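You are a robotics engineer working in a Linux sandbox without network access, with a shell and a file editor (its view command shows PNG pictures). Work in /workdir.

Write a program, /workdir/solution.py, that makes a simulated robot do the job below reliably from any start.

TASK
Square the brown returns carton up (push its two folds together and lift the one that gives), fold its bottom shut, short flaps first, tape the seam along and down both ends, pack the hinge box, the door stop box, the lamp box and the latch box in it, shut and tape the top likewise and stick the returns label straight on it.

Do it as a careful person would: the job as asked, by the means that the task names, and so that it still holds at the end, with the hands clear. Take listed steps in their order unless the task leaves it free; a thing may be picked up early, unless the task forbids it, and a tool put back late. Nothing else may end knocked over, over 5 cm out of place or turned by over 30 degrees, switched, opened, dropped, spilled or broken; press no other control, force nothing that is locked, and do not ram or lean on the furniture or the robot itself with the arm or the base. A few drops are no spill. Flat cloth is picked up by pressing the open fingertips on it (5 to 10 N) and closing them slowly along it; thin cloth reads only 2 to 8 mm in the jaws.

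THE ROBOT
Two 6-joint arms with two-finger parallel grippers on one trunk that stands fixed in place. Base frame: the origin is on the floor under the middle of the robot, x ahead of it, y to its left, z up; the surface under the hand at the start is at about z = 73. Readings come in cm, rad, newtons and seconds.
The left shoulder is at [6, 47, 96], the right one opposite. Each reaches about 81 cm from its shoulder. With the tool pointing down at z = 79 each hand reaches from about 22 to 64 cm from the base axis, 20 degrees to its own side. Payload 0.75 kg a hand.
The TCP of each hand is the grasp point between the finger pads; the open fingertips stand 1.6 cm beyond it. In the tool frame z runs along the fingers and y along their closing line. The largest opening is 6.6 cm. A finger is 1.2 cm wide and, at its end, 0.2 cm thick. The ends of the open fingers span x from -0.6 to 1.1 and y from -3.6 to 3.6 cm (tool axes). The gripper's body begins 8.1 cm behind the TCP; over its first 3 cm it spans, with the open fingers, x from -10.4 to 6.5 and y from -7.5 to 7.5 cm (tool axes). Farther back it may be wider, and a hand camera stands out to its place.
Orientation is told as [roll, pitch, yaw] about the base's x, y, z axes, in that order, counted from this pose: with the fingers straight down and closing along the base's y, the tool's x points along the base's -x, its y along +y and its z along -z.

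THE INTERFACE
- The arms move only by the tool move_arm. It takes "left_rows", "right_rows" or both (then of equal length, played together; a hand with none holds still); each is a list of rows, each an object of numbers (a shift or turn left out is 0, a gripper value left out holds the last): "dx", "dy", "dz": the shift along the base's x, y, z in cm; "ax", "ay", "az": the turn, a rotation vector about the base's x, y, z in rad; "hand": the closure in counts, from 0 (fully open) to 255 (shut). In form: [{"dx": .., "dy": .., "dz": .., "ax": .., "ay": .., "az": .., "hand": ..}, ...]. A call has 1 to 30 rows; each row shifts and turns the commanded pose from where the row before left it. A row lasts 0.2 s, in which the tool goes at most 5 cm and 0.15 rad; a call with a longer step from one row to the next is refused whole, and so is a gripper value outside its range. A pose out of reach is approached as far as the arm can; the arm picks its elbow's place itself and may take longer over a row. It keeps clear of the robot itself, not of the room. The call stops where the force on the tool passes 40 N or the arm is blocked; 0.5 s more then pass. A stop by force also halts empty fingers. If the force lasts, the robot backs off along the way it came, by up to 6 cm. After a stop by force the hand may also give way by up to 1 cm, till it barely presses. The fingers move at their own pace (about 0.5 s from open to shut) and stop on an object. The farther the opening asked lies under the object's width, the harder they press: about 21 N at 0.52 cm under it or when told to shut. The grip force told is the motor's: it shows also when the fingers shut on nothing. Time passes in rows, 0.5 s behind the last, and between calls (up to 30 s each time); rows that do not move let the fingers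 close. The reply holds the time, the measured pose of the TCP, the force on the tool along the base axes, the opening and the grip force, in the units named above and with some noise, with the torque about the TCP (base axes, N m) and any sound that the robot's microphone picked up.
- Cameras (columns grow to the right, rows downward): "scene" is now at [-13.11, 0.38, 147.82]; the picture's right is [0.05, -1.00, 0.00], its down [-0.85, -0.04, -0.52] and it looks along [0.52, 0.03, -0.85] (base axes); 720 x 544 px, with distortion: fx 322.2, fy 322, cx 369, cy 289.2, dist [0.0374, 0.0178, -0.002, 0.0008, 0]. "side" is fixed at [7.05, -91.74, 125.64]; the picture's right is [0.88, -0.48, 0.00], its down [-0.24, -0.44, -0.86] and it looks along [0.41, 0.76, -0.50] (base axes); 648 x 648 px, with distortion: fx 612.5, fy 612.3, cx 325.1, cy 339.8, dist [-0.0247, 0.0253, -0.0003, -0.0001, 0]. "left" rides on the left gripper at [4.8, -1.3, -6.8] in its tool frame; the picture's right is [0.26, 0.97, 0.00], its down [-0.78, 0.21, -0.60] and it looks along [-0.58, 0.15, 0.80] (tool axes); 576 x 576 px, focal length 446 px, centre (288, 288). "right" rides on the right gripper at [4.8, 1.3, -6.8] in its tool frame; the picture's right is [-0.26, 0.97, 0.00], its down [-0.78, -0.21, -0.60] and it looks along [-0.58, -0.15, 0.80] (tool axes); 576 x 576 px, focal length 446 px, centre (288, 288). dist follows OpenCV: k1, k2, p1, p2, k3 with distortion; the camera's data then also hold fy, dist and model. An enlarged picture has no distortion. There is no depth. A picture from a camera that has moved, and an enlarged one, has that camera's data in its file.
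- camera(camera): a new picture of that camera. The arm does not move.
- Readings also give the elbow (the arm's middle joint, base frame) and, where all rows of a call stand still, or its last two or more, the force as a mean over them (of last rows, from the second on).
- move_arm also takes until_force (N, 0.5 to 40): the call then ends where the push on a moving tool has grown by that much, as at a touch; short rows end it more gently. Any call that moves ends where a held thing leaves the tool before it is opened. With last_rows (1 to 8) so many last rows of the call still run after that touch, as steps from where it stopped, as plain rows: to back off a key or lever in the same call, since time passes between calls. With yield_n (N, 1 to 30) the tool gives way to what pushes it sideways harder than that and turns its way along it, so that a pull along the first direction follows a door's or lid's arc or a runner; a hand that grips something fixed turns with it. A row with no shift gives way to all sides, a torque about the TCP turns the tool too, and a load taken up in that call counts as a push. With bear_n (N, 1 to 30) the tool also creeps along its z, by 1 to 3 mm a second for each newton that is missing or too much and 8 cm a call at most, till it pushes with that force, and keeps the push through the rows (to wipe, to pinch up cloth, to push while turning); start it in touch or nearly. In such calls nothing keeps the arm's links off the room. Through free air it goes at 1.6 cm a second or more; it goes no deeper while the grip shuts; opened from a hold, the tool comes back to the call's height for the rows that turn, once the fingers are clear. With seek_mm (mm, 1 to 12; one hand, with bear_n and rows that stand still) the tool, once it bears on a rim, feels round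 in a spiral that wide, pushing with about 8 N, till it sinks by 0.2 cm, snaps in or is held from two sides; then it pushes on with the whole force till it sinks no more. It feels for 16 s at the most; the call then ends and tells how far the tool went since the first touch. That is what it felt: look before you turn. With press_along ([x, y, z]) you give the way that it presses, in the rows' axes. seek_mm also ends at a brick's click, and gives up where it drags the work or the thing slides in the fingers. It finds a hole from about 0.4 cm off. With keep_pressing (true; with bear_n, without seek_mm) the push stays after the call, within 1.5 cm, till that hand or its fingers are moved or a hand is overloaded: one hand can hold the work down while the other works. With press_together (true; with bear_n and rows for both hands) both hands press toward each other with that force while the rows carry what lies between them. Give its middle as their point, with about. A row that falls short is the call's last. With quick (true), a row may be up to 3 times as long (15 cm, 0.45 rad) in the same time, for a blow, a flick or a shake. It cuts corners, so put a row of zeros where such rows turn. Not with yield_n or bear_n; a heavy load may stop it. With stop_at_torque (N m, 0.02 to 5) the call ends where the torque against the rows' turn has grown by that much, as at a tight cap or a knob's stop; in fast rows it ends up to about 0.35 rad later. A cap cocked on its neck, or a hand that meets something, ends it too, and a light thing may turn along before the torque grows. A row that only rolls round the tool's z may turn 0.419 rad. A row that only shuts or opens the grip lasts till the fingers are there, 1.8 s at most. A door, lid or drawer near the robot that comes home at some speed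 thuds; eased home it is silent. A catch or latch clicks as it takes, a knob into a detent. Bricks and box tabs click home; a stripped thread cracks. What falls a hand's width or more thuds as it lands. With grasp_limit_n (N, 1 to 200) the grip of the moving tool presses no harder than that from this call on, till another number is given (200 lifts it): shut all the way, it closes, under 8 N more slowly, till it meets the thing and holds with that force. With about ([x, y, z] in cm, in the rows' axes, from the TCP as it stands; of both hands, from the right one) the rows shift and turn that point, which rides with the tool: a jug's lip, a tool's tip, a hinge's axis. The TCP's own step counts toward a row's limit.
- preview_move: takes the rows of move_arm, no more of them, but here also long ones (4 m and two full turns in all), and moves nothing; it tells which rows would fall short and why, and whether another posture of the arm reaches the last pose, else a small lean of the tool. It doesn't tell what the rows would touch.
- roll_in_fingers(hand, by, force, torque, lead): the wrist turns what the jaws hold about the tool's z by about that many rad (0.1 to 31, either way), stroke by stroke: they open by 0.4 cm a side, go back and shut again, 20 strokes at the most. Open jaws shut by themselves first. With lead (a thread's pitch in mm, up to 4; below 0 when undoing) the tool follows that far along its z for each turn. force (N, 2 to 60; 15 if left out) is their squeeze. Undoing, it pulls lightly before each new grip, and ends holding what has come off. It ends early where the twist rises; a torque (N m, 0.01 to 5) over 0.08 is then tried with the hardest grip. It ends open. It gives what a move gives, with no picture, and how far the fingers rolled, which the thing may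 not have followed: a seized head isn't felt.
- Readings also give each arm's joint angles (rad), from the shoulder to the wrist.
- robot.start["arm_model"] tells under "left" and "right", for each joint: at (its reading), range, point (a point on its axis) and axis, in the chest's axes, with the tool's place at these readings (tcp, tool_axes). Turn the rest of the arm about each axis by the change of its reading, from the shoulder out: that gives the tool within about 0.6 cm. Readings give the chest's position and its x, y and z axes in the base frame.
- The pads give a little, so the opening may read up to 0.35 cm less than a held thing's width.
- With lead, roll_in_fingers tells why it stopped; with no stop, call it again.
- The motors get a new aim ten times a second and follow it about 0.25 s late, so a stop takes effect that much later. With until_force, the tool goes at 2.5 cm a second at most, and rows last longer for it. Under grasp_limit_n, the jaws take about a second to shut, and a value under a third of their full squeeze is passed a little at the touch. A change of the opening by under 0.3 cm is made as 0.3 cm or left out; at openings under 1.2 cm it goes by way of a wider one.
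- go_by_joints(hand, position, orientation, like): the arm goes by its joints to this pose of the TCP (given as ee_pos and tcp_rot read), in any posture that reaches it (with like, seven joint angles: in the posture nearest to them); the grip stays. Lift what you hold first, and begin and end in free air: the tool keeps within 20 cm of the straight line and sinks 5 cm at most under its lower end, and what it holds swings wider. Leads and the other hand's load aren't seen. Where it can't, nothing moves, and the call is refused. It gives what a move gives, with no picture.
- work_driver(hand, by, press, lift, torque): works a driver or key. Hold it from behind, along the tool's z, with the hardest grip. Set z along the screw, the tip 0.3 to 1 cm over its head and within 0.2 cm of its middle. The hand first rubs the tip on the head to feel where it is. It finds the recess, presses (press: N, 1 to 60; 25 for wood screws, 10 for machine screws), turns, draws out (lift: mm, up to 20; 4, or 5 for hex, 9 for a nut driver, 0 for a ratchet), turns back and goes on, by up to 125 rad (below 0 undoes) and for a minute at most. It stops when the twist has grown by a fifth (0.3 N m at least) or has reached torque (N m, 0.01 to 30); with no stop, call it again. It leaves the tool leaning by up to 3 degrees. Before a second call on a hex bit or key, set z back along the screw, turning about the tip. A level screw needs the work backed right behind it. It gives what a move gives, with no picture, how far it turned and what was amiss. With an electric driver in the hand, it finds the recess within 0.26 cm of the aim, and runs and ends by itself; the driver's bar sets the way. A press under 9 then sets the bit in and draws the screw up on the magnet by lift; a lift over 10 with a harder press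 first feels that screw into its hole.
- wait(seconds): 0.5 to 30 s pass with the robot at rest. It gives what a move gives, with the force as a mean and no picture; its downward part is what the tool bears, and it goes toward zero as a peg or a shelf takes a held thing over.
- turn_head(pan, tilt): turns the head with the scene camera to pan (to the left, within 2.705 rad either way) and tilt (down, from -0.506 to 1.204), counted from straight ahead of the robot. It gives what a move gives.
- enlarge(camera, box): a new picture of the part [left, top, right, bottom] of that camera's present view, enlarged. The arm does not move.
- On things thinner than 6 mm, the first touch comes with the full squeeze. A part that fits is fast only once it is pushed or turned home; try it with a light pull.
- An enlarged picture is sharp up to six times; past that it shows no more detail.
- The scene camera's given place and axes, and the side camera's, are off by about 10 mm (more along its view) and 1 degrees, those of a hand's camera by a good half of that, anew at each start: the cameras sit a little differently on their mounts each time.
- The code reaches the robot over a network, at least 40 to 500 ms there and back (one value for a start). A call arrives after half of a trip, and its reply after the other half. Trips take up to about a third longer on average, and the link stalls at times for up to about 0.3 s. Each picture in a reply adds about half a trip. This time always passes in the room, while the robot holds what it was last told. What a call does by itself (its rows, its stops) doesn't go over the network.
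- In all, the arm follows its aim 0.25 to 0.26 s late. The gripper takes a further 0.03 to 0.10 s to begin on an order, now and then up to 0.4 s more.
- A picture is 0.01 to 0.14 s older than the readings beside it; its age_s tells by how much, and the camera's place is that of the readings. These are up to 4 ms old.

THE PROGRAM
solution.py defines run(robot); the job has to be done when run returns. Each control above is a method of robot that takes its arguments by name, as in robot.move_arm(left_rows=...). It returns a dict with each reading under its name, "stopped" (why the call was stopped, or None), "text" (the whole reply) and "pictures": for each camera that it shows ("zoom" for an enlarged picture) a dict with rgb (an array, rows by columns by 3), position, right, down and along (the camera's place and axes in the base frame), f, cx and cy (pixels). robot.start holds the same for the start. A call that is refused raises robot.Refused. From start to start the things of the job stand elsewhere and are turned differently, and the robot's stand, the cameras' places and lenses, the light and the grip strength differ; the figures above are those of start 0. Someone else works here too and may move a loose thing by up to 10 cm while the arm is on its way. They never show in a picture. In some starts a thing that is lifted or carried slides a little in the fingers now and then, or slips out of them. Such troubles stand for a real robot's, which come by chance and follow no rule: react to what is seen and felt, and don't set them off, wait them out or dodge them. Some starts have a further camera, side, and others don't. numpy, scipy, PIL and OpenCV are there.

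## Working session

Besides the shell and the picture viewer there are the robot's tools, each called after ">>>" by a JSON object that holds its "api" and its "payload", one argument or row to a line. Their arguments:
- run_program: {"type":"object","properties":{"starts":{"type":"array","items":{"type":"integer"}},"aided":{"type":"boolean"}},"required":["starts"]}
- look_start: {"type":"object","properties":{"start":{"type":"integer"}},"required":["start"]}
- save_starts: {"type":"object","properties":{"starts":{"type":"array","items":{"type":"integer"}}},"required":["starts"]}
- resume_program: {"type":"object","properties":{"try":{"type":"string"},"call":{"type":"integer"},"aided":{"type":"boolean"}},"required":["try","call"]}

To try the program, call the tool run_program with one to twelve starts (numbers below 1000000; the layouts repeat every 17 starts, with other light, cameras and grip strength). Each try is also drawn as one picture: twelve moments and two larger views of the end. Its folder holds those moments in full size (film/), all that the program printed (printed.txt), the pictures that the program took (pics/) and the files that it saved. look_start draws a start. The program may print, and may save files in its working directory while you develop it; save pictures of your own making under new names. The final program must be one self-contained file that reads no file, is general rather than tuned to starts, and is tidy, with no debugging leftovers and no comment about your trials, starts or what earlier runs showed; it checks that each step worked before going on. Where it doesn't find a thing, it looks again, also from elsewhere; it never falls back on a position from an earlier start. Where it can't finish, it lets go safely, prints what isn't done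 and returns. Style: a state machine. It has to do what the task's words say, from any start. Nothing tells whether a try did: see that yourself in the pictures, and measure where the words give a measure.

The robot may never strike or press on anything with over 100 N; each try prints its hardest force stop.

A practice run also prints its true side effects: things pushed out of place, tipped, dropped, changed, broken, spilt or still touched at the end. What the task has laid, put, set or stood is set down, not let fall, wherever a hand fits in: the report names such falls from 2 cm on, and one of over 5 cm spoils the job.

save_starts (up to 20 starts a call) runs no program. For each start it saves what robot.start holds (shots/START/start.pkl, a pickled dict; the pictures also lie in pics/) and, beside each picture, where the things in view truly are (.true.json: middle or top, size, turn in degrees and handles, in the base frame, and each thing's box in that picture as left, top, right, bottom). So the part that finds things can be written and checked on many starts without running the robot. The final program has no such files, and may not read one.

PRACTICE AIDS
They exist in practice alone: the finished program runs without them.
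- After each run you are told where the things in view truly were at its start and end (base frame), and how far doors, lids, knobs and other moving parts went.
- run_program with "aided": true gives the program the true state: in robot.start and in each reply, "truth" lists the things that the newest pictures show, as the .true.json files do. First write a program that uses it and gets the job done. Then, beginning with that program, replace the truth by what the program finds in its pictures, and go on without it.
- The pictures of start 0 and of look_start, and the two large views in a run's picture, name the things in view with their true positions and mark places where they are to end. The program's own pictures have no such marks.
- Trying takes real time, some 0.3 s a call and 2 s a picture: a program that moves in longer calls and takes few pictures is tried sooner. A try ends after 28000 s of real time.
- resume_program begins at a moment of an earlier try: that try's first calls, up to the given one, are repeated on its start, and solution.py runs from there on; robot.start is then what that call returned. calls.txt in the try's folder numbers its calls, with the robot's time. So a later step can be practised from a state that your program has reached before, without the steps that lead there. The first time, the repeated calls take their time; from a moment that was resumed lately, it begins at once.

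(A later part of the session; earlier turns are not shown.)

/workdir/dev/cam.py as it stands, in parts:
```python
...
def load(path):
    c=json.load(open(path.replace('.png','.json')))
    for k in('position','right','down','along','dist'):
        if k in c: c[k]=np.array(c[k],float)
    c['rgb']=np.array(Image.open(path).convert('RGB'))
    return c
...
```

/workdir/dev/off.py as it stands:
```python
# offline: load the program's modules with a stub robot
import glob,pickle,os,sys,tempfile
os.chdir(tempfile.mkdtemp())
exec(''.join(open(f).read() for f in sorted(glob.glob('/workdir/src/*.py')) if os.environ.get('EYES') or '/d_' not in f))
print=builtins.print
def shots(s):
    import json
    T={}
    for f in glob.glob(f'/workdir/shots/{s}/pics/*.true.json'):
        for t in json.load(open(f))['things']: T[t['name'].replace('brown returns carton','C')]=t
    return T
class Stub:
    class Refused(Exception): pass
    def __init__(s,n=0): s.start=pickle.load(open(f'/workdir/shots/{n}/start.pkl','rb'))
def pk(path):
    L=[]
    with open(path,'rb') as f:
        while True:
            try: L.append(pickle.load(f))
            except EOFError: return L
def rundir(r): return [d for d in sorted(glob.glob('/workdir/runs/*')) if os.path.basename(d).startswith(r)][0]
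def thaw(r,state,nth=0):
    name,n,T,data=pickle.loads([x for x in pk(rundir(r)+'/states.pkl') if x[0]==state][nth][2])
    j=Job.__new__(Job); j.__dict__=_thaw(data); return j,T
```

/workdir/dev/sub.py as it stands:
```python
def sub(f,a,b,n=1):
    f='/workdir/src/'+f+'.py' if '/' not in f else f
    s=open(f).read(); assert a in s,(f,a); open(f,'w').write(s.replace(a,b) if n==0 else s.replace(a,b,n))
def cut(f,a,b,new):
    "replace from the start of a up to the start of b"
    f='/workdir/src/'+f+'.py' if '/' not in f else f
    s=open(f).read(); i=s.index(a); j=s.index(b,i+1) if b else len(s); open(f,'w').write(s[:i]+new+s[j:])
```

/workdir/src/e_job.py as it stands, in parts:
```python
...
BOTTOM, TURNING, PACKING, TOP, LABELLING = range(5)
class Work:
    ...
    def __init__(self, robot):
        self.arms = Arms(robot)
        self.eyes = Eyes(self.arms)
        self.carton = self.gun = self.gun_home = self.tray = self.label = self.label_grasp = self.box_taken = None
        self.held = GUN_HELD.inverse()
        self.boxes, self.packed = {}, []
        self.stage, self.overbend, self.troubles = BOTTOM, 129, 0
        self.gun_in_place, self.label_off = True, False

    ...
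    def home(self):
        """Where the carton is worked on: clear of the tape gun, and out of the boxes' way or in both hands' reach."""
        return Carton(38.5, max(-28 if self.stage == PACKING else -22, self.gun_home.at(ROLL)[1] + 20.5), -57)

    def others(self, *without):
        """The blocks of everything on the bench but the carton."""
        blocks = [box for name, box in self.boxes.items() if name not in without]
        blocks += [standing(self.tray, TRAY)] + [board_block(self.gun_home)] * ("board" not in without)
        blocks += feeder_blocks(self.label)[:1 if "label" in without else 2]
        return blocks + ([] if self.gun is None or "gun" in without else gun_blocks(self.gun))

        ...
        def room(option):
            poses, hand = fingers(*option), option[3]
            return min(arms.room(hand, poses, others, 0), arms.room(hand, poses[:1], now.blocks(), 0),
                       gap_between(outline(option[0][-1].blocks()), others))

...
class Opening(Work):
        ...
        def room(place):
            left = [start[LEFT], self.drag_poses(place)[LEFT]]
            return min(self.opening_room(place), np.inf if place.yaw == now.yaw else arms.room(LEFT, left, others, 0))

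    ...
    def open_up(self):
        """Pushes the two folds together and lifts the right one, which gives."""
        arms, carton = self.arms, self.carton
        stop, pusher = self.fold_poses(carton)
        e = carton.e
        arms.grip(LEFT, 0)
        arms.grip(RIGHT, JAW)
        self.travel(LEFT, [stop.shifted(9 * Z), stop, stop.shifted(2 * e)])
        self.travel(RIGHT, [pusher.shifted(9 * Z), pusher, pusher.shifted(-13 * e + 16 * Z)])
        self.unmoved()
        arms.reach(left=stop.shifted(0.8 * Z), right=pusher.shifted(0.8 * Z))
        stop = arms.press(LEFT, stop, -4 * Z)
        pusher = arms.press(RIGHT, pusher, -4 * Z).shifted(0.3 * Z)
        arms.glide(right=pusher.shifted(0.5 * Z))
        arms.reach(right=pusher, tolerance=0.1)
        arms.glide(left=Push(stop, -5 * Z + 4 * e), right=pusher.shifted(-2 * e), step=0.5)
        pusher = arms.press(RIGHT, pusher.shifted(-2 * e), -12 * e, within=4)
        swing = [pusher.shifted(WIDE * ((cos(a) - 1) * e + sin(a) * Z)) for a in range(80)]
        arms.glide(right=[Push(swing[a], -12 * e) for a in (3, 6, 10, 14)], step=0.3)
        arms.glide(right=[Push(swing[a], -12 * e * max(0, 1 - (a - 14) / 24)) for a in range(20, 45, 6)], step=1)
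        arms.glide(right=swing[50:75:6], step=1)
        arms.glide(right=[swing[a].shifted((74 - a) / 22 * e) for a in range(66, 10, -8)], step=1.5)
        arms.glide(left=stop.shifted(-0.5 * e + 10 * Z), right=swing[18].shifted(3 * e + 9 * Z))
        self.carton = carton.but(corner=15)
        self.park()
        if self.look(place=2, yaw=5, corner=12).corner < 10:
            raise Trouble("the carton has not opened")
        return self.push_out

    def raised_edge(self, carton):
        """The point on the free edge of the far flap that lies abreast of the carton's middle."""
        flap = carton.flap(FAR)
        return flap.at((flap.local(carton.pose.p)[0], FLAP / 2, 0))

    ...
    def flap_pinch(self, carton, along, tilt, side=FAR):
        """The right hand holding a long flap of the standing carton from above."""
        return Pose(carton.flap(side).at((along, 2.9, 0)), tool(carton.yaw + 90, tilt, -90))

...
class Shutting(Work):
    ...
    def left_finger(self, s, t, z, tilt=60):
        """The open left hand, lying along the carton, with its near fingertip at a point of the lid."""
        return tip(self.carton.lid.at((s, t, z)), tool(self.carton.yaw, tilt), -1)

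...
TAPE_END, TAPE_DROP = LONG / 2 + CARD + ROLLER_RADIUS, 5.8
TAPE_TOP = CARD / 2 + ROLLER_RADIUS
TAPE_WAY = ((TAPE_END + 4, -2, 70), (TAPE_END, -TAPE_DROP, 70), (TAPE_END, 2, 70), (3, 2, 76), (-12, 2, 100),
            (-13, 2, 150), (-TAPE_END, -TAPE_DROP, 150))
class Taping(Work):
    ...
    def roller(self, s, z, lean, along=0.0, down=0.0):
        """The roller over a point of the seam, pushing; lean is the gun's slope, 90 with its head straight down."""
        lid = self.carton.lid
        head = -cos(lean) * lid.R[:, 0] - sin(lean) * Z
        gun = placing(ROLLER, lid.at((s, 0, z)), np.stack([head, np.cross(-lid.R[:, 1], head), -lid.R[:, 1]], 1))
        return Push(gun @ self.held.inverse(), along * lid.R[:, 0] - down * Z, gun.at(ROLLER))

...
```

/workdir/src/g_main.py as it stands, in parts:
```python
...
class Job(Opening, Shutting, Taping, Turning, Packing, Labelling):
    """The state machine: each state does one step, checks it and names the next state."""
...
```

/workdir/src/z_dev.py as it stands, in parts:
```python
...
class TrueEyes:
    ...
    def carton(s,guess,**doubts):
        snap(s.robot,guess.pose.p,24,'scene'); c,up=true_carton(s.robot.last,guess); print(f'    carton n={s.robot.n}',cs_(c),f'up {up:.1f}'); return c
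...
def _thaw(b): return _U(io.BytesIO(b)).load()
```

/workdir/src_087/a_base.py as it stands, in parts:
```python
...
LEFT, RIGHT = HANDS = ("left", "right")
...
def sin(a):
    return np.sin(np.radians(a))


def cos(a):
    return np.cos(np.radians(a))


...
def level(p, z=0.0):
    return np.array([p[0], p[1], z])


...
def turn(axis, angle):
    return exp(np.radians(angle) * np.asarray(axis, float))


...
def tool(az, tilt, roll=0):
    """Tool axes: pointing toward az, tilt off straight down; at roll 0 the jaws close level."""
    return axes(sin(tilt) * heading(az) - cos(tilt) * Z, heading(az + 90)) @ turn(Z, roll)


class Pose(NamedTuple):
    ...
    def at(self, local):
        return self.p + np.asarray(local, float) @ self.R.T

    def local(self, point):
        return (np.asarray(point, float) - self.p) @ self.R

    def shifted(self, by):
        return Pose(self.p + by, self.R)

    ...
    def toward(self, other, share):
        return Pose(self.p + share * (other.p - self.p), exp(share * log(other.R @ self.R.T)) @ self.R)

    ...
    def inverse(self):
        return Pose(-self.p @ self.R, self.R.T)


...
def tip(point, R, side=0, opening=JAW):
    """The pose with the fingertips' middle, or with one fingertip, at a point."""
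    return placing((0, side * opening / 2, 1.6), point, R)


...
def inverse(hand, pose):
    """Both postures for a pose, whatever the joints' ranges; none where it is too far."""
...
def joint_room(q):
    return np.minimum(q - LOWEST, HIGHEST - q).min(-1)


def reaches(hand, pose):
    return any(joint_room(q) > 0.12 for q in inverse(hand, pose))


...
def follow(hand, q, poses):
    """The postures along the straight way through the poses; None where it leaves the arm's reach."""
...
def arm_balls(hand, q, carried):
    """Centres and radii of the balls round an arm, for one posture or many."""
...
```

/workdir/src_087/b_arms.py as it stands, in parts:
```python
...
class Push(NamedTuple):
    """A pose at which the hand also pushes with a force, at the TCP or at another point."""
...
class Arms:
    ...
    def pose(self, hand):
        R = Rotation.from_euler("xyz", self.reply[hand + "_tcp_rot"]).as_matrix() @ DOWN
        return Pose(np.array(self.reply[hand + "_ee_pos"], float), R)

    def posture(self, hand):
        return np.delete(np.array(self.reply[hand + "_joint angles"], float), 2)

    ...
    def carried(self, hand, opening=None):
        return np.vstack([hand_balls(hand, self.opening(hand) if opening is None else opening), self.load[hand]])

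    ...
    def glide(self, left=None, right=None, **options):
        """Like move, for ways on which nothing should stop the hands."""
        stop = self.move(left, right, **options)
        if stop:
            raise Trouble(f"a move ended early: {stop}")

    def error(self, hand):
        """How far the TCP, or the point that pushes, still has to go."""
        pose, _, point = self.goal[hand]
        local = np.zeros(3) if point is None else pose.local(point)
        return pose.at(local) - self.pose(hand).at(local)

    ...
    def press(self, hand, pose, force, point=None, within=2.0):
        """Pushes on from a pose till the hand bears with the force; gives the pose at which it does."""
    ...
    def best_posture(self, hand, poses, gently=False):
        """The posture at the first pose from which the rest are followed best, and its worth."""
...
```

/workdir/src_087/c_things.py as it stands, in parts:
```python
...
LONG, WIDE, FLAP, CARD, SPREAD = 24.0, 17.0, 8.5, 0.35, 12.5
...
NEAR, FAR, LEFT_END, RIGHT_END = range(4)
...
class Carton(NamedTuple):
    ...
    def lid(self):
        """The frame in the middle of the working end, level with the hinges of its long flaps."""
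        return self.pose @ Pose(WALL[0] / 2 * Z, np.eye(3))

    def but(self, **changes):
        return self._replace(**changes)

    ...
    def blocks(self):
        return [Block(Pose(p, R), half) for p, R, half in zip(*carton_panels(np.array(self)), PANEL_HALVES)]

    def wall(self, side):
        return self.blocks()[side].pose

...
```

View /workdir/v/a.png

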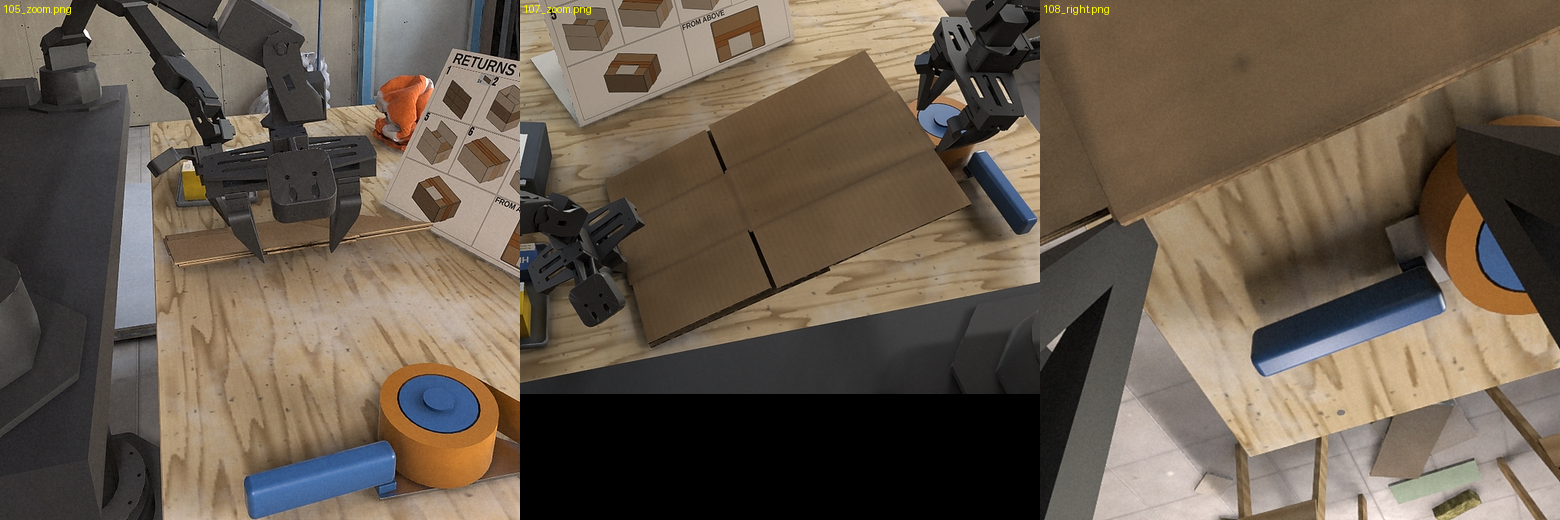

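```bash
cd /workdir; python3 - <<'E'
exec(open('dev/sub.py').read())
cut('src/e_job.py','        pusher = arms.press(RIGHT, pusher.shifted(-2 * e)','        arms.glide(left=stop.shifted(-0.5','''        squeeze, self.squeeze = -self.squeeze * e, min(self.squeeze + 3, 26)
        pusher = arms.press(RIGHT, pusher.shifted(-2 * e), squeeze, within=4)
        swing = [pusher.shifted(WIDE * ((cos(a) - 1) * e + sin(a) * Z)) for a in range(80)]
        arms.glide(right=[Push(swing[a], squeeze) for a in (3, 6, 10, 14)], step=0.3)
        arms.glide(right=[Push(swing[a], squeeze * max(0, 1 - (a - 14) / 24)) for a in range(20, 45, 6)], step=1)
        if arms.error(RIGHT) @ e > -2:
            arms.glide(right=swing[50:75:6], step=1)
            arms.glide(right=[swing[a].shifted((74 - a) / 22 * e) for a in range(66, 10, -8)], step=1.5)
        else:
            arms.glide(right=[Push(swing[a], -5 * e) for a in (26, 14, 2)] + [swing[2].shifted(2 * e)], step=1)
''')
sub('src/e_job.py','self.stage, self.overbend, self.troubles = BOTTOM, 129, 0','self.stage, self.troubles = BOTTOM, 0\n        self.squeeze, self.overbend = 18, 129')
E
cat > dev/t5.py <<'E'
exec(open('/workdir/dev/off.py').read())
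np.set_printoptions(precision=2,suppress=True,linewidth=200)
j,T=thaw('088_start11','stand_up')
def way(self,carton,skew):
    edge, m = self.raised_edge(carton), carton.m
    S=turn(Y,skew)
    R = tool(carton.yaw + 90, 40, -90)@S
    under = [tip(edge + ahead * m + up * Z, R, -np.sign(R[2, 1])) for ahead, up in ((-1.2, 6), (-1.2, -1.1), (1.8, -3.3), (2.5, 1.6))]
    hanging = Pose(level(carton.pose.p, 103) - 1.3 * m, tool(carton.yaw + 90, 5, -90)@S)
    rise = [under[-1].toward(hanging, f) for f in np.linspace(0.2, 1, 5)]
    stood = self.home.but(corner=26, far=-12)
    down = self.flap_pinch(stood, carton.wall(FAR).local(edge)[0], -10)
    return under+rise+[Pose(down.p,down.R@S)]
for y in(-32,-26,-18,-10):
  for yaw in(-64,-75,-90,-105):
    out=[]
    for skew in(0,15,-15,30,-30):
        c=j.carton.but(x=45,y=y,yaw=yaw,corner=13); w=way(j,c,skew); q,worth=j.arms.best_posture(RIGHT,w)
        if q is None: out.append('   none      '); continue
        W=follow(RIGHT,q,w[1:]); out.append(f'{joint_room(W).min():.2f} {abs(W[:,4]).min():.2f} {j.arms.room(RIGHT,w,j.others()):4.1f}')
    print(y,yaw,' | '.join(out))
E
python3 dev/t5.py
```

```text
-32 -64    none       | 0.25 0.31  3.0 | 0.11 0.48  1.3 | 0.34 0.68  3.0 | 0.12 0.81  1.5
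-32 -75 0.15 0.12  1.8 | 0.34 0.50  2.4 | 0.11 0.29  1.3 | 0.37 0.82  2.5 | 0.12 0.66  1.5
-32 -90 0.38 0.38  2.3 | 0.41 0.70  2.3 | 0.26 0.04  2.2 | 0.37 0.94  2.8 | 0.12 0.42  1.5
-32 -105 0.45 0.61  2.8 | 0.41 0.85  3.5 | 0.41 0.27  2.5 | 0.31 1.12  3.7 | 0.12 0.13  1.5
-26 -64    none       | 0.38 0.43  3.1 | 0.11 0.35  1.3 | 0.37 0.77  3.0 | 0.12 0.70  1.5
-26 -75 0.38 0.24  2.6 | 0.41 0.60  2.4 | 0.11 0.16  1.3 | 0.37 0.87  2.5 | 0.12 0.53  1.5
-26 -90 0.45 0.49  2.3 | 0.41 0.77  2.3 | 0.34 0.13  2.2 | 0.34 1.04  2.8 | 0.12 0.28  1.5
-26 -105 0.45 0.69  2.8 | 0.41 0.95  3.5 | 0.47 0.38  2.5 | 0.19 1.24  2.3 | 0.42 0.06  2.4
-18 -64 0.44 0.20  3.9 | 0.41 0.55  3.1 | 0.11 0.19  1.3 | 0.37 0.84  3.0 | 0.12 0.56  1.5
-18 -75 0.45 0.38  2.6 | 0.41 0.69  2.4 | 0.47 0.02  3.3 | 0.32 0.97  2.5 | 0.12 0.37  1.5
-18 -90 0.45 0.60  2.3 | 0.38 0.88  2.3 | 0.47 0.27  2.2 | 0.12 1.19  1.5 | 0.12 0.11  1.5
-18 -105 0.45 0.80  2.8 | 0.27 1.10  3.2 | 0.47 0.52  2.5 |    none       | 0.48 0.16  2.4
-10 -64 0.45 0.31  3.9 | 0.34 0.63  3.1 | 0.10 0.08  1.2 | 0.13 0.93  1.6 | 0.12 0.42  1.5
-10 -75 0.45 0.49  2.6 | 0.18 0.78  2.2 | 0.46 0.14  3.3 |    none       | 0.12 0.24  1.5
-10 -90 0.45 0.70  2.3 |    none       | 0.47 0.40  2.2 |    none       | 0.48 0.05  2.6
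-10 -105 0.39 0.94  2.8 |    none       | 0.47 0.65  2.5 |    none       | 0.48 0.30  2.4
```

```bash
cd /workdir; for s in 1 6 16; do echo "## $s"; grep -a -B4 -A0 '^fold_near_flap' runs/088_start$s/log.txt | cut -c1-230 | head -12; done; for s in 1 6; do echo "## $s"; grep -a -B12 -A22 -m1 '^tape_left_end' runs/088_start$s/log.txt | cut -c1-150; done
```

```text
## 1
    carton n=269 (38.2,-19.5) yaw -58 roll -0 th 87.7 N-1 F-1 L100 R100 | 1 1 -1 1 up 0.1
    carton n=276 (36.7,-20.4) yaw -63 roll -0 th 92.1 N-0 F90 L91 R91 | 1 3 -1 1 up 0.1
== fold_near_flap n=276 t=402.1
   ! 288 415.2 ["left hand out of reach, approached as far as the arm can: row 1 (row 1: the arm can't take that pose from this posture; short by 1.4 cm and 0.017 rad)"]
fold_near_flap: a move ended early: out of reach
## 6
    carton n=173 (38.7,-20.3) yaw -57 roll 0 th 89.2 N-0 F-0 L96 R92 | 1 0 -1 1 up 0.1
    carton n=180 (37.3,-21.6) yaw -64 roll 0 th 92.1 N1 F90 L90 R92 | 1 4 -1 1 up 0.1
== fold_near_flap n=180 t=290.4
   ! 189 301.9 ["left hand out of reach, approached as far as the arm can: row 1 (row 1: the arm can't take that pose from this posture; short by 1.3 cm and 0.017 rad)"]
fold_near_flap: a move ended early: out of reach
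## 16
    carton n=200 (37.4,-19.3) yaw -59 roll -0 th 88.0 N-1 F-8 L109 R86 | 0 2 -1 0 up 0.1
    carton n=207 (36.3,-20.3) yaw -69 roll -0 th 92.1 N0 F90 L90 R90 | 0 4 -1 0 up 0.1
== fold_near_flap n=207 t=264.6
   ! 208 265.9 ["left hand out of reach, approached as far as the arm can: row 3 (row 3: the arm can't take that pose from this posture; short by 0.3 cm and 0.035 rad)"]
fold_near_flap: a move ended early: out of reach
## 1
== check_long_flaps n=338 t=490.4
    carton n=339 (40.9,-25.1) yaw -69 roll -0 th 91.9 N90 F90 L90 R90 | 1 1 -1 1 up 0.1
== fetch_gun n=339 t=490.4
== tape_right_end n=350 t=507.8
    carton n=353 (40.9,-25.1) yaw -69 roll -0 th 91.9 N90 F90 L90 R90 | 1 1 -1 1 up 0.1
   ! 359 524.4 ['heard: rip']
   ! 361 529.8 ['heard: rip, rip']
   ! 363 532.5 ['heard: rip']
   ! 365 535.4 ['heard: rip']
   ! 367 537.8 ['heard: rip, rip']
    carton n=369 (40.9,-25.1) yaw -69 roll -0 th 91.8 N90 F90 L90 R90 | 1 1 -1 1 up 0.1
== tape_left_end n=369 t=537.8
tape_left_end: there is no room to steady the carton
== recover n=369 t=537.8
   ! 370 544.9 ['heard: snap']
    carton n=393 (40.9,-25.1) yaw -69 roll -0 th 91.8 N90 F90 L90 R90 | 1 1 -1 1 up 0.1
== hold_long_flaps n=393 t=577.3
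    carton n=394 (40.9,-25.1) yaw -69 roll -0 th 91.8 N90 F90 L90 R90 | 1 1 -1 1 up 0.1
    carton n=397 (40.9,-25.1) yaw -69 roll -0 th 91.8 N90 F90 L90 R90 | 1 1 -1 1 up 0.1
== check_long_flaps n=401 t=591.1
    carton n=402 (40.9,-25.1) yaw -69 roll -0 th 91.8 N90 F90 L90 R90 | 1 1 -1 1 up 0.1
== fetch_gun n=402 t=591.1
== tape_right_end n=413 t=608.5
    carton n=416 (40.9,-25.1) yaw -69 roll -0 th 91.8 N90 F90 L90 R90 | 1 1 -1 1 up 0.1
   ! 423 627.4 ['heard: rip']
   ! 424 629.0 ['heard: rip']
   ! 425 632.8 ['heard: rip, rip']
   ! 429 638.3 ['heard: rip']
   ! 431 640.6 ['heard: rip']
    carton n=433 (40.8,-25.1) yaw -69 roll 0 th 91.8 N90 F90 L90 R90 | 1 1 -1 1 up 0.1
== tape_left_end n=433 t=640.6
tape_left_end: there is no room to steady the carton
== recover n=433 t=640.6
   ! 434 647.8 ['heard: snap']
    carton n=457 (40.8,-25.1) yaw -69 roll 0 th 91.8 N90 F90 L90 R90 | 1 1 -1 1 up 0.1
## 6
== check_long_flaps n=224 t=360.5
    carton n=225 (40.2,-23.3) yaw -62 roll 0 th 91.9 N90 F90 L90 R92 | 0 0 -1 1 up 0.1
== fetch_gun n=225 t=360.5
== tape_right_end n=236 t=379.9
    carton n=239 (40.2,-23.3) yaw -62 roll 0 th 91.9 N90 F90 L90 R92 | 0 0 -1 1 up 0.1
   ! 245 398.5 ['heard: rip']
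   ! 247 404.1 ['heard: rip, rip']
   ! 249 407.0 ['heard: rip']
   ! 251 410.2 ['heard: rip']
   ! 253 412.8 ['heard: rip']
    carton n=255 (40.2,-23.3) yaw -62 roll 0 th 91.9 N90 F90 L90 R92 | 0 0 -1 1 up 0.1
== tape_left_end n=255 t=412.8
tape_left_end: there is no room to steady the carton
== recover n=255 t=412.8
   ! 256 420.4 ['heard: snap']
    carton n=280 (40.2,-23.3) yaw -62 roll 0 th 91.9 N90 F90 L90 R92 | 0 0 -1 1 up 0.1
== hold_long_flaps n=280 t=450.8
    carton n=281 (40.2,-23.3) yaw -62 roll 0 th 91.9 N90 F90 L90 R92 | 0 0 -1 1 up 0.1
    carton n=285 (40.2,-23.3) yaw -62 roll 0 th 91.9 N90 F90 L90 R92 | 0 0 -1 1 up 0.1
== check_long_flaps n=289 t=467.8
    carton n=290 (40.2,-23.3) yaw -62 roll 0 th 91.9 N90 F90 L90 R92 | 0 0 -1 1 up 0.1
== fetch_gun n=290 t=467.8
== tape_right_end n=301 t=486.9
    carton n=304 (40.2,-23.3) yaw -62 roll 0 th 91.9 N90 F90 L90 R92 | 0 0 -1 1 up 0.1
   ! 314 509.4 ['heard: rip']
   ! 316 515.0 ['heard: rip']
   ! 319 519.0 ['heard: rip']
   ! 321 522.1 ['heard: rip']
   ! 323 524.7 ['heard: rip']
    carton n=325 (40.2,-23.3) yaw -62 roll 0 th 91.8 N90 F90 L90 R92 | 0 0 -1 1 up 0.1
== tape_left_end n=325 t=524.7
tape_left_end: there is no room to steady the carton
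== recover n=325 t=524.7
   ! 326 532.3 ['heard: snap']
    carton n=349 (40.2,-23.3) yaw -62 roll 0 th 91.8 N90 F90 L90 R92 | 0 0 -1 1 up 0.1
```

```bash
cd /workdir; cat > dev/t5.py <<'E'
exec(open('/workdir/dev/off.py').read())
np.set_printoptions(precision=2,suppress=True,linewidth=200)
for r in ('088_start1','088_start6','088_start16','088_start3'):
    L=pk(rundir(r)+'/states.pkl'); k=[i for i,x in enumerate(L) if x[0]=='fold_near_flap'][0]
    for x in L[k:k+2]:
        j=Job.__new__(Job); j.__dict__=_thaw(pickle.loads(x[2])[3]); a=j.arms
        print(r,x[0],a.posture(LEFT),a.pose(LEFT).p,j.carton.lid.local(a.pose(LEFT).p),'R',j.carton.lid.local(a.pose(RIGHT).p))
    j,T=thaw(r,'fold_near_flap'); s=min(j.carton.lid.local(j.arms.pose(RIGHT).p)[0] - 5, -6.5)
    for tilt in (60,54,46):
        print('   ',tilt,round(s,1),[inverse(LEFT,j.left_finger(s,t,z,tilt))[0][2:] for t,z in((-10,5.8),(-3.3,0.6))])
j,T=thaw('088_start3','fetch_gun')
for dy in(-3,0,3):
  for dyaw in(-9,0,9):
    j.carton=j.carton.but(x=38.5,y=-22+dy,yaw=-57+dyaw); w=[j.roller(*s).pose for s in TAPE_WAY]; q,_=j.arms.best_posture(RIGHT,w)
    if q is not None: W=follow(RIGHT,q,w[1:]); print(dy,dyaw,joint_room(W).min().round(2),abs(W[:,4]).min().round(2))
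print(j.arms.robot, [ (x['range']) for x in pickle.load(open('/workdir/shots/0/start.pkl','rb'))['arm_model']['left']['joints']] if 0 else pickle.load(open('/workdir/shots/0/start.pkl','rb'))['arm_model']['left'].keys())
E
python3 dev/t5.py; sed -n '/^fold_near_flap/,/== fetch_gun/p' runs/088_start1/log.txt | cut -c1-120 | head -20
```

```text
088_start1 fold_near_flap [ 1.33  0.53  1.44 -1.16  0.3   1.3 ] [ 26.66 -14.47  97.83] [-9.81 -6.33  6.22] R [-4.67  3.94  1.75]
088_start1 recover [ 1.2   0.48  1.58 -1.77  0.    1.8 ] [ 29.04 -11.97  96.3 ] [-10.98  -3.08   4.7 ] R [-4.69  4.32  1.74]
    60 -9.7 [array([ 1.5 , -0.94,  0.22,  1.04]), array([ 1.6 , -2.14,  0.06,  2.17])]
    54 -9.7 [array([ 1.41, -0.49,  0.35,  0.58]), array([ 1.52, -0.32,  0.15,  0.35])]
    46 -9.7 [array([ 1.25, -0.25,  0.58,  0.35]), array([ 1.39, -0.11,  0.39,  0.14])]
088_start6 fold_near_flap [ 1.33  0.56  1.37 -1.11  0.33  1.25] [ 27.02 -15.56  98.2 ] [-9.98 -6.49  6.6 ] R [-4.57  3.87  2.06]
088_start6 recover [ 1.16  0.54  1.52 -0.86  0.01  0.87] [ 32.24 -11.89  94.84] [-10.96  -0.18   3.24] R [-4.6   4.09  2.01]
    60 -9.6 [array([ 1.43, -0.81,  0.23,  0.89]), array([ 1.53, -1.6 ,  0.04,  1.62])]
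    54 -9.6 [array([ 1.33, -0.42,  0.37,  0.5 ]), array([ 1.44, -0.22,  0.18,  0.24])]
    46 -9.6 [array([ 1.16, -0.22,  0.61,  0.31]), array([ 1.3 , -0.08,  0.43,  0.11])]
088_start16 fold_near_flap [ 1.32  0.5   1.47 -1.11  0.27  1.24] [ 26.89 -13.79  98.04] [-9.35 -6.55  6.43] R [-4.67  3.27  1.88]
088_start16 recover [ 1.25  0.45  1.57 -0.81  0.07  0.83] [ 26.7  -12.39  97.88] [-10.73  -6.24   6.27] R [-4.67  3.26  1.88]
    60 -9.7 [array([ 1.57, -0.38,  0.1 ,  0.39]), array([ 1.61,  1.96,  0.1 , -2.02])]
    54 -9.7 [array([ 1.48, -0.12,  0.28,  0.14]), array([ 1.53,  0.53,  0.16, -0.58])]
    46 -9.7 [array([ 1.33, -0.06,  0.52,  0.08]), array([ 1.4 ,  0.18,  0.39, -0.24])]
088_start3 fold_near_flap [ 1.31  0.57  1.36 -0.99  0.28  1.11] [ 27.16 -15.85  97.91] [-10.05  -6.96   6.31] R [-5.    4.11  2.05]
088_start3 check_long_flaps [ 1.09  0.59  1.48  1.37  0.09 -1.42] [ 34.38 -11.75  93.26] [-11.53   1.21   1.65] R [ 25.91 -19.7    9.44]
    60 -10.0 [array([ 1.44, -0.07,  0.14,  0.08]), array([ 1.48,  1.36,  0.11, -1.43])]
    54 -10.0 [array([ 1.35, -0.03,  0.33,  0.03]), array([ 1.39,  0.46,  0.23, -0.52])]
    46 -10.0 [array([ 1.18, -0.01,  0.58,  0.02]), array([ 1.25,  0.19,  0.46, -0.26])]
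-3 -9 0.3 0.9
-3 0 0.43 0.92
-3 9 0.54 0.93
0 -9 0.23 0.89
0 0 0.4 0.9
0 9 0.52 0.92
3 0 0.35 0.89
3 9 0.5 0.91
None dict_keys(['at', 'range', 'point', 'axis', 'slides', 'tcp', 'tool_axes'])
fold_near_flap: a move ended early: out of reach
== recover n=288 t=415.2
    carton n=301 (41.4,-19.9) yaw -82 roll -0 th 91.7 N1 F53 L89 R89 | -1 3 -1 1 up 0.1
== hold_far_flap n=301 t=432.9
    carton n=304 (41.5,-19.9) yaw -82 roll 0 th 91.7 N1 F53 L89 R89 | -1 2 -1 1 up 0.1
== fold_near_flap n=307 t=446.3
== check_long_flaps n=319 t=461.4
    carton n=320 (41.4,-20.0) yaw -82 roll 0 th 92.0 N90 F90 L90 R90 | 1 1 -1 1 up 0.1
== hold_long_flaps n=321 t=463.8
    carton n=322 (41.6,-19.9) yaw -83 roll -0 th 91.9 N52 F53 L89 R89 | 1 1 -1 1 up 0.1
    carton n=326 (41.6,-19.9) yaw -83 roll -0 th 91.9 N52 F53 L89 R89 | 1 1 -1 1 up 0.1
== hold_long_flaps n=330 t=480.0
    carton n=331 (40.9,-25.1) yaw -69 roll -0 th 91.9 N52 F53 L89 R89 | 1 1 -1 1 up 0.1
    carton n=334 (40.9,-25.1) yaw -69 roll 0 th 91.9 N52 F53 L89 R89 | 1 1 -1 1 up 0.1
== check_long_flaps n=338 t=490.4
    carton n=339 (40.9,-25.1) yaw -69 roll -0 th 91.9 N90 F90 L90 R90 | 1 1 -1 1 up 0.1
== fetch_gun n=339 t=490.4
```

```bash
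cd /workdir; cat > dev/t5.py <<'E'
exec(open('/workdir/dev/off.py').read())
np.set_printoptions(precision=2,suppress=True,linewidth=200)
j,T=thaw('088_start6','tape_left_end'); a=j.arms; c0=j.carton
def sweep(j):
    away = [j.roller(s, z, lean).pose for s, z, lean in ((-TAPE_END - 2, -TAPE_DROP, 148), (-TAPE_END - 2, 3, 140), (-8, 10, 110), (4, 12, 85))]
    w=[j.roller(3,TAPE_TOP,76).pose,j.roller(-11, TAPE_TOP, 100).pose, j.roller(-12, TAPE_TOP, 150).pose] + away
    q,_=a.best_posture(RIGHT,w)
    if q is None: return None
    W=follow(RIGHT,q,w[1:]); C,r=arm_balls(RIGHT,W[::4],a.carried(RIGHT)); return C.reshape(-1,3),np.tile(r,len(C))
for x,y in((38.5,-22),(40.5,-22),(38.5,-25),(40.5,-25),(36.5,-25)):
  for yaw in(-48,-57,-66):
    c=j.carton=c0.but(x=x,y=y,yaw=yaw); other=sweep(j)
    if other is None: print(x,y,yaw,'none'); continue
    res=[]
    for s,t,sk,tilt,roll in itertools.product((-4,-7,-10),(5.8,7),(15,25,35,50,65),(45,55,65,75),(-90,0,90)):
        p=tip(c.lid.at((s,t,0.3)),tool(c.yaw-sk,tilt,roll))
        if not reaches(LEFT,p): continue
        res.append((round(min(a.room(LEFT,[p.shifted(4*Z),p],j.others(),0,other),a.room(LEFT,[p.shifted(Z)],c.blocks(),0)+1),1),s,t,sk,tilt,roll))
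    res.sort(reverse=True); old=[r for r in res if r[2]==5.8 and r[3]>=35 and r[4]<70 and r[1]>-9]
    print(x,y,yaw,'old',old[0][0] if old else None,[tuple(map(float,r)) for r in res[:3]])
E
time python3 dev/t5.py | sed 's/\.0,/,/g; s/\.0)/)/g'
```

```text
38.5 -22 -48 old 1.7 [(1.8, -10, 7, 65, 45, -90), (1.7, -4, 7, 50, 65, 0), (1.7, -7, 7, 65, 65, 0)]
38.5 -22 -57 old 1.4 [(1.7, -7, 7, 50, 65, 0), (1.7, -10, 7, 50, 65, 0), (1.7, -10, 5.8, 65, 65, 0)]
38.5 -22 -66 old -0.9 [(1.7, -10, 7, 50, 65, 0), (1.6, -10, 7, 50, 65, 90), (1.6, -10, 7, 50, 65, -90)]
40.5 -22 -48 old 1.5 [(1.8, -10, 7, 65, 45, -90), (1.7, -4, 7, 50, 65, 0), (1.7, -7, 7, 50, 65, 0)]
40.5 -22 -57 old 1.4 [(1.7, -7, 7, 50, 65, 0), (1.7, -10, 7, 50, 65, 0), (1.6, -7, 7, 50, 75, 0)]
40.5 -22 -66 old -0.9 [(0.4, -7, 7, 35, 75, -90), (0.4, -10, 7, 35, 75, 0), (0.2, -7, 7, 35, 75, 0)]
38.5 -25 -48 old 1.5 [(1.7, -4, 7, 50, 65, 0), (1.7, -7, 7, 50, 65, 0), (1.7, -10, 7, 65, 65, 0)]
38.5 -25 -57 old -0.9 [(1.7, -10, 7, 50, 65, 0), (1.6, -10, 7, 50, 75, 0), (1.6, -10, 7, 50, 65, 90)]
38.5 -25 -66 old -0.9 [(0.4, -7, 7, 35, 75, -90), (0.4, -10, 7, 35, 75, 0), (0.2, -7, 7, 35, 75, 0)]
40.5 -25 -48 old 1.4 [(1.7, -7, 7, 50, 65, 0), (1.7, -10, 7, 65, 65, 0), (1.7, -10, 7, 50, 65, 0)]
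40.5 -25 -57 old -0.9 [(1.7, -10, 7, 50, 65, 0), (1.6, -10, 7, 50, 75, 0), (1.6, -10, 7, 50, 65, 90)]
40.5 -25 -66 old None [(0.4, -10, 7, 35, 75, 0), (0.2, -10, 7, 35, 75, -90), (0.1, -10, 7, 35, 75, 90)]
36.5 -25 -48 old 1.7 [(1.8, -10, 7, 65, 45, -90), (1.7, -4, 7, 50, 65, 0), (1.7, -7, 7, 65, 65, 0)]
36.5 -25 -57 old 1.4 [(1.7, -7, 7, 50, 65, 0), (1.7, -10, 7, 50, 65, 0), (1.6, -7, 7, 50, 75, 0)]
36.5 -25 -66 old -0.9 [(1.4, -10, 5.8, 50, 65, 90), (1.2, -10, 5.8, 50, 65, 0), (1.1, -10, 5.8, 50, 65, -90)]
real	0m18.474s
user	0m18.542s
sys	0m0.051s
```

```bash
cd /workdir; for s in 1 6; do echo "## $s"; grep -a -v 'heard: rip\|carton n=' runs/088_start$s/log.txt | tail -22 | cut -c1-200; done; grep -a -h 'left the tool' runs/088*/log.txt | cut -c1-140 | sort | uniq -c | head -20
```

```text
## 1
== tape_left_end n=501 t=747.8
tape_left_end: there is no room to steady the carton
== recover n=501 t=747.8
   ! 502 754.9 ['heard: snap']
== hold_long_flaps n=526 t=789.1
== check_long_flaps n=534 t=803.0
== fetch_gun n=535 t=803.0
== tape_right_end n=546 t=820.7
== tape_left_end n=566 t=852.6
tape_left_end: there is no room to steady the carton
== recover n=566 t=852.6
   ! 567 859.8 ['heard: snap']
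== hold_long_flaps n=591 t=892.2
== check_long_flaps n=599 t=906.2
== fetch_gun n=600 t=906.2
== tape_right_end n=611 t=924.6
== tape_left_end n=630 t=956.1
tape_left_end: there is no room to steady the carton
== recover n=630 t=956.1
   ! 631 963.0 ['heard: snap']
recover: the right arm can't reach [ 38. -55.  82.]
== recover n=637 t=984.2
## 6
== check_long_flaps n=483 t=797.3
== fetch_gun n=484 t=797.3
== tape_right_end n=497 t=818.7
== tape_left_end n=517 t=852.6
tape_left_end: there is no room to steady the carton
== recover n=517 t=852.6
   ! 518 860.3 ['heard: snap']
== hold_long_flaps n=542 t=896.3
== check_long_flaps n=550 t=912.2
== fetch_gun n=551 t=912.2
== tape_right_end n=562 t=931.2
== tape_left_end n=581 t=963.6
tape_left_end: there is no room to steady the carton
== recover n=581 t=963.6
   ! 582 971.1 ['heard: snap']
== hold_long_flaps n=605 t=1005.4
== check_long_flaps n=613 t=1021.2
== fetch_gun n=614 t=1021.2
== tape_right_end n=625 t=1039.8
== tape_left_end n=646 t=1074.0
tape_left_end: there is no room to steady the carton
== recover n=646 t=1074.0
      1    ! 166 270.5 ['stopped in row 1 (right hand): the held thing left the tool; the commanded pose is now the measured one']
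      1    ! 169 217.5 ['stopped in row 1 (right hand): the held thing left the tool; the commanded pose is now the measured one']
      1    ! 194 249.4 ['stopped in row 1 (right hand): the held thing left the tool; the commanded pose is now the measured one']
      1    ! 229 290.5 ['stopped in row 1 (right hand): the held thing left the tool; the commanded pose is now the measured one']
      1    ! 262 383.9 ['stopped in row 1 (right hand): the held thing left the tool; the commanded pose is now the measured one']
      1    ! 462 770.7 ['stopped in row 7 (right hand): the held thing left the tool; the commanded pose is now the measured one']
      1    ! 605 850.4 ['stopped in row 1 (right hand): the held thing left the tool; the commanded pose is now the measured one']
      1    ! 639 868.5 ['stopped in row 1 (right hand): the held thing left the tool; the commanded pose is now the measured one']
      1 recover: a move ended early: stopped in row 7 (right hand): the held thing left the tool; the commanded pose is now the measured one
```

```bash
cd /workdir; for s in 3 16; do echo "## $s"; grep -a -B5 -A6 '^fold_short_flaps' runs/088_start$s/log.txt | cut -c1-170; done;  echo '## 8'; grep -a -B6 -A8 '^check_long' runs/088_start8/log.txt | cut -c1-130; echo '## 0'; tail -12 runs/088_start0/log.txt | cut -c1-130; grep -a -A3 '== spread_flap' runs/088_start{3,16}/log.txt | cut -c1-150
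```

```text
## 3
    carton n=568 (39.0,-22.9) yaw -56 roll -0 th 90.1 N0 F-4 L1 R0 | 90 90 90 90 up 0.0
== fold_short_flaps n=570 t=781.2
    carton n=571 (39.0,-22.9) yaw -56 roll 0 th 90.1 N0 F-4 L1 R0 | 90 90 90 90 up 0.0
    carton n=575 (39.0,-22.9) yaw -56 roll 0 th 90.1 N0 F-4 L1 R0 | 90 90 90 90 up 0.0
   ! 578 792.6 ["stopped in row 14 (right hand): the force on the tool changed by as much as was asked; the commanded pose now lies on the row's line, as far along as the
fold_short_flaps: a move ended early: stopped in row 14 (right hand): the force on the tool changed by as much as was asked; the commanded pose now lies on the row's line
== recover n=578 t=792.6
    carton n=586 (39.1,-22.9) yaw -55 roll 0 th 90.1 N0 F-4 L1 R4 | 90 90 90 90 up 0.0
== fold_short_flaps n=586 t=801.7
    carton n=587 (39.1,-22.9) yaw -55 roll 0 th 90.1 N0 F-4 L1 R4 | 90 90 90 90 up 0.0
    carton n=591 (39.1,-22.9) yaw -55 roll 0 th 90.1 N0 F-4 L1 R4 | 90 90 90 90 up 0.0
== fold_short_flaps n=595 t=817.2
## 16
== pack n=546 t=773.3
== fold_short_flaps n=547 t=775.2
    carton n=548 (37.0,-23.3) yaw -59 roll 0 th 90.2 N-1 F-3 L-0 R0 | 90 90 90 90 up 0.0
    carton n=552 (37.0,-23.3) yaw -59 roll 0 th 90.2 N-1 F-3 L-0 R0 | 90 90 90 90 up 0.0
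   ! 555 786.9 ["stopped in row 14 (right hand): the force on the tool changed by as much as was asked; the commanded pose now lies on the row's line, as far along as the
fold_short_flaps: a move ended early: stopped in row 14 (right hand): the force on the tool changed by as much as was asked; the commanded pose now lies on the row's line
== recover n=555 t=786.9
    carton n=562 (37.0,-23.4) yaw -58 roll 0 th 90.3 N-1 F-3 L-0 R2 | 90 90 90 90 up 0.0
== fold_short_flaps n=562 t=795.7
    carton n=563 (37.0,-23.4) yaw -58 roll 0 th 90.3 N-1 F-3 L-0 R2 | 90 90 90 90 up 0.0
    carton n=567 (37.0,-23.4) yaw -58 roll 0 th 90.3 N-1 F-3 L-0 R2 | 90 90 90 90 up 0.0
== fold_short_flaps n=571 t=811.0
## 8
== fold_far_flap n=171 t=219.8
    carton n=175 (38.4,-18.7) yaw -55 roll 0 th 87.7 N-2 F-7 L105 R104 | 0 1 -1 1 up 0.1
    carton n=182 (38.1,-18.8) yaw -61 roll -0 th 92.1 N0 F90 L91 R91 | 0 4 -1 1 up 0.1
== fold_near_flap n=182 t=232.4
== check_long_flaps n=198 t=248.6
    carton n=199 (37.6,-19.0) yaw -62 roll -0 th 92.1 N30 F90 L90 R90 | 2 1 -1 1 up 0.1
check_long_flaps: the long flaps are not shut
== recover n=199 t=248.6
    carton n=210 (37.6,-19.2) yaw -61 roll 0 th 89.2 N30 F52 L87 R88 | 1 1 -1 1 up 0.1
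== hold_far_flap n=210 t=258.3
    carton n=213 (37.6,-19.2) yaw -61 roll 0 th 89.2 N30 F52 L87 R88 | 1 1 -1 1 up 0.1
== fold_near_flap n=218 t=271.1
== check_long_flaps n=231 t=285.2
    carton n=232 (37.6,-19.2) yaw -61 roll 0 th 88.9 N90 F88 L90 R90 | 2 0 -1 1 up 0.1
== fetch_gun n=232 t=285.2
## 0
== pack n=449 t=602.4
    carton n=450 (42.1,-26.1) yaw -55 roll 0 th 88.0 N0 F5 L1 R1 | 90 90 90 90 up -0.0
== take_far_flap n=450 t=602.4
    carton n=453 (42.0,-26.1) yaw -55 roll 0 th 88.0 N0 F5 L1 R1 | 90 90 90 90 up 0.0
== pinch_far_flap n=454 t=606.8
== square_up n=455 t=607.8
    carton n=459 (38.8,-28.0) yaw -56 roll 0 th 88.0 N0 F5 L1 R1 | 90 90 90 90 up 0.0
== pack n=461 t=617.1
    carton n=462 (38.8,-28.0) yaw -56 roll 0 th 88.0 N0 F5 L1 R1 | 90 90 90 90 up 0.0
== spread_flap n=462 t=617.1
    carton n=465 (38.8,-28.0) yaw -56 roll 0 th 88.0 N0 F5 L1 R1 | 90 90 90 90 up 0.0
== pack n=471 t=631.0
```

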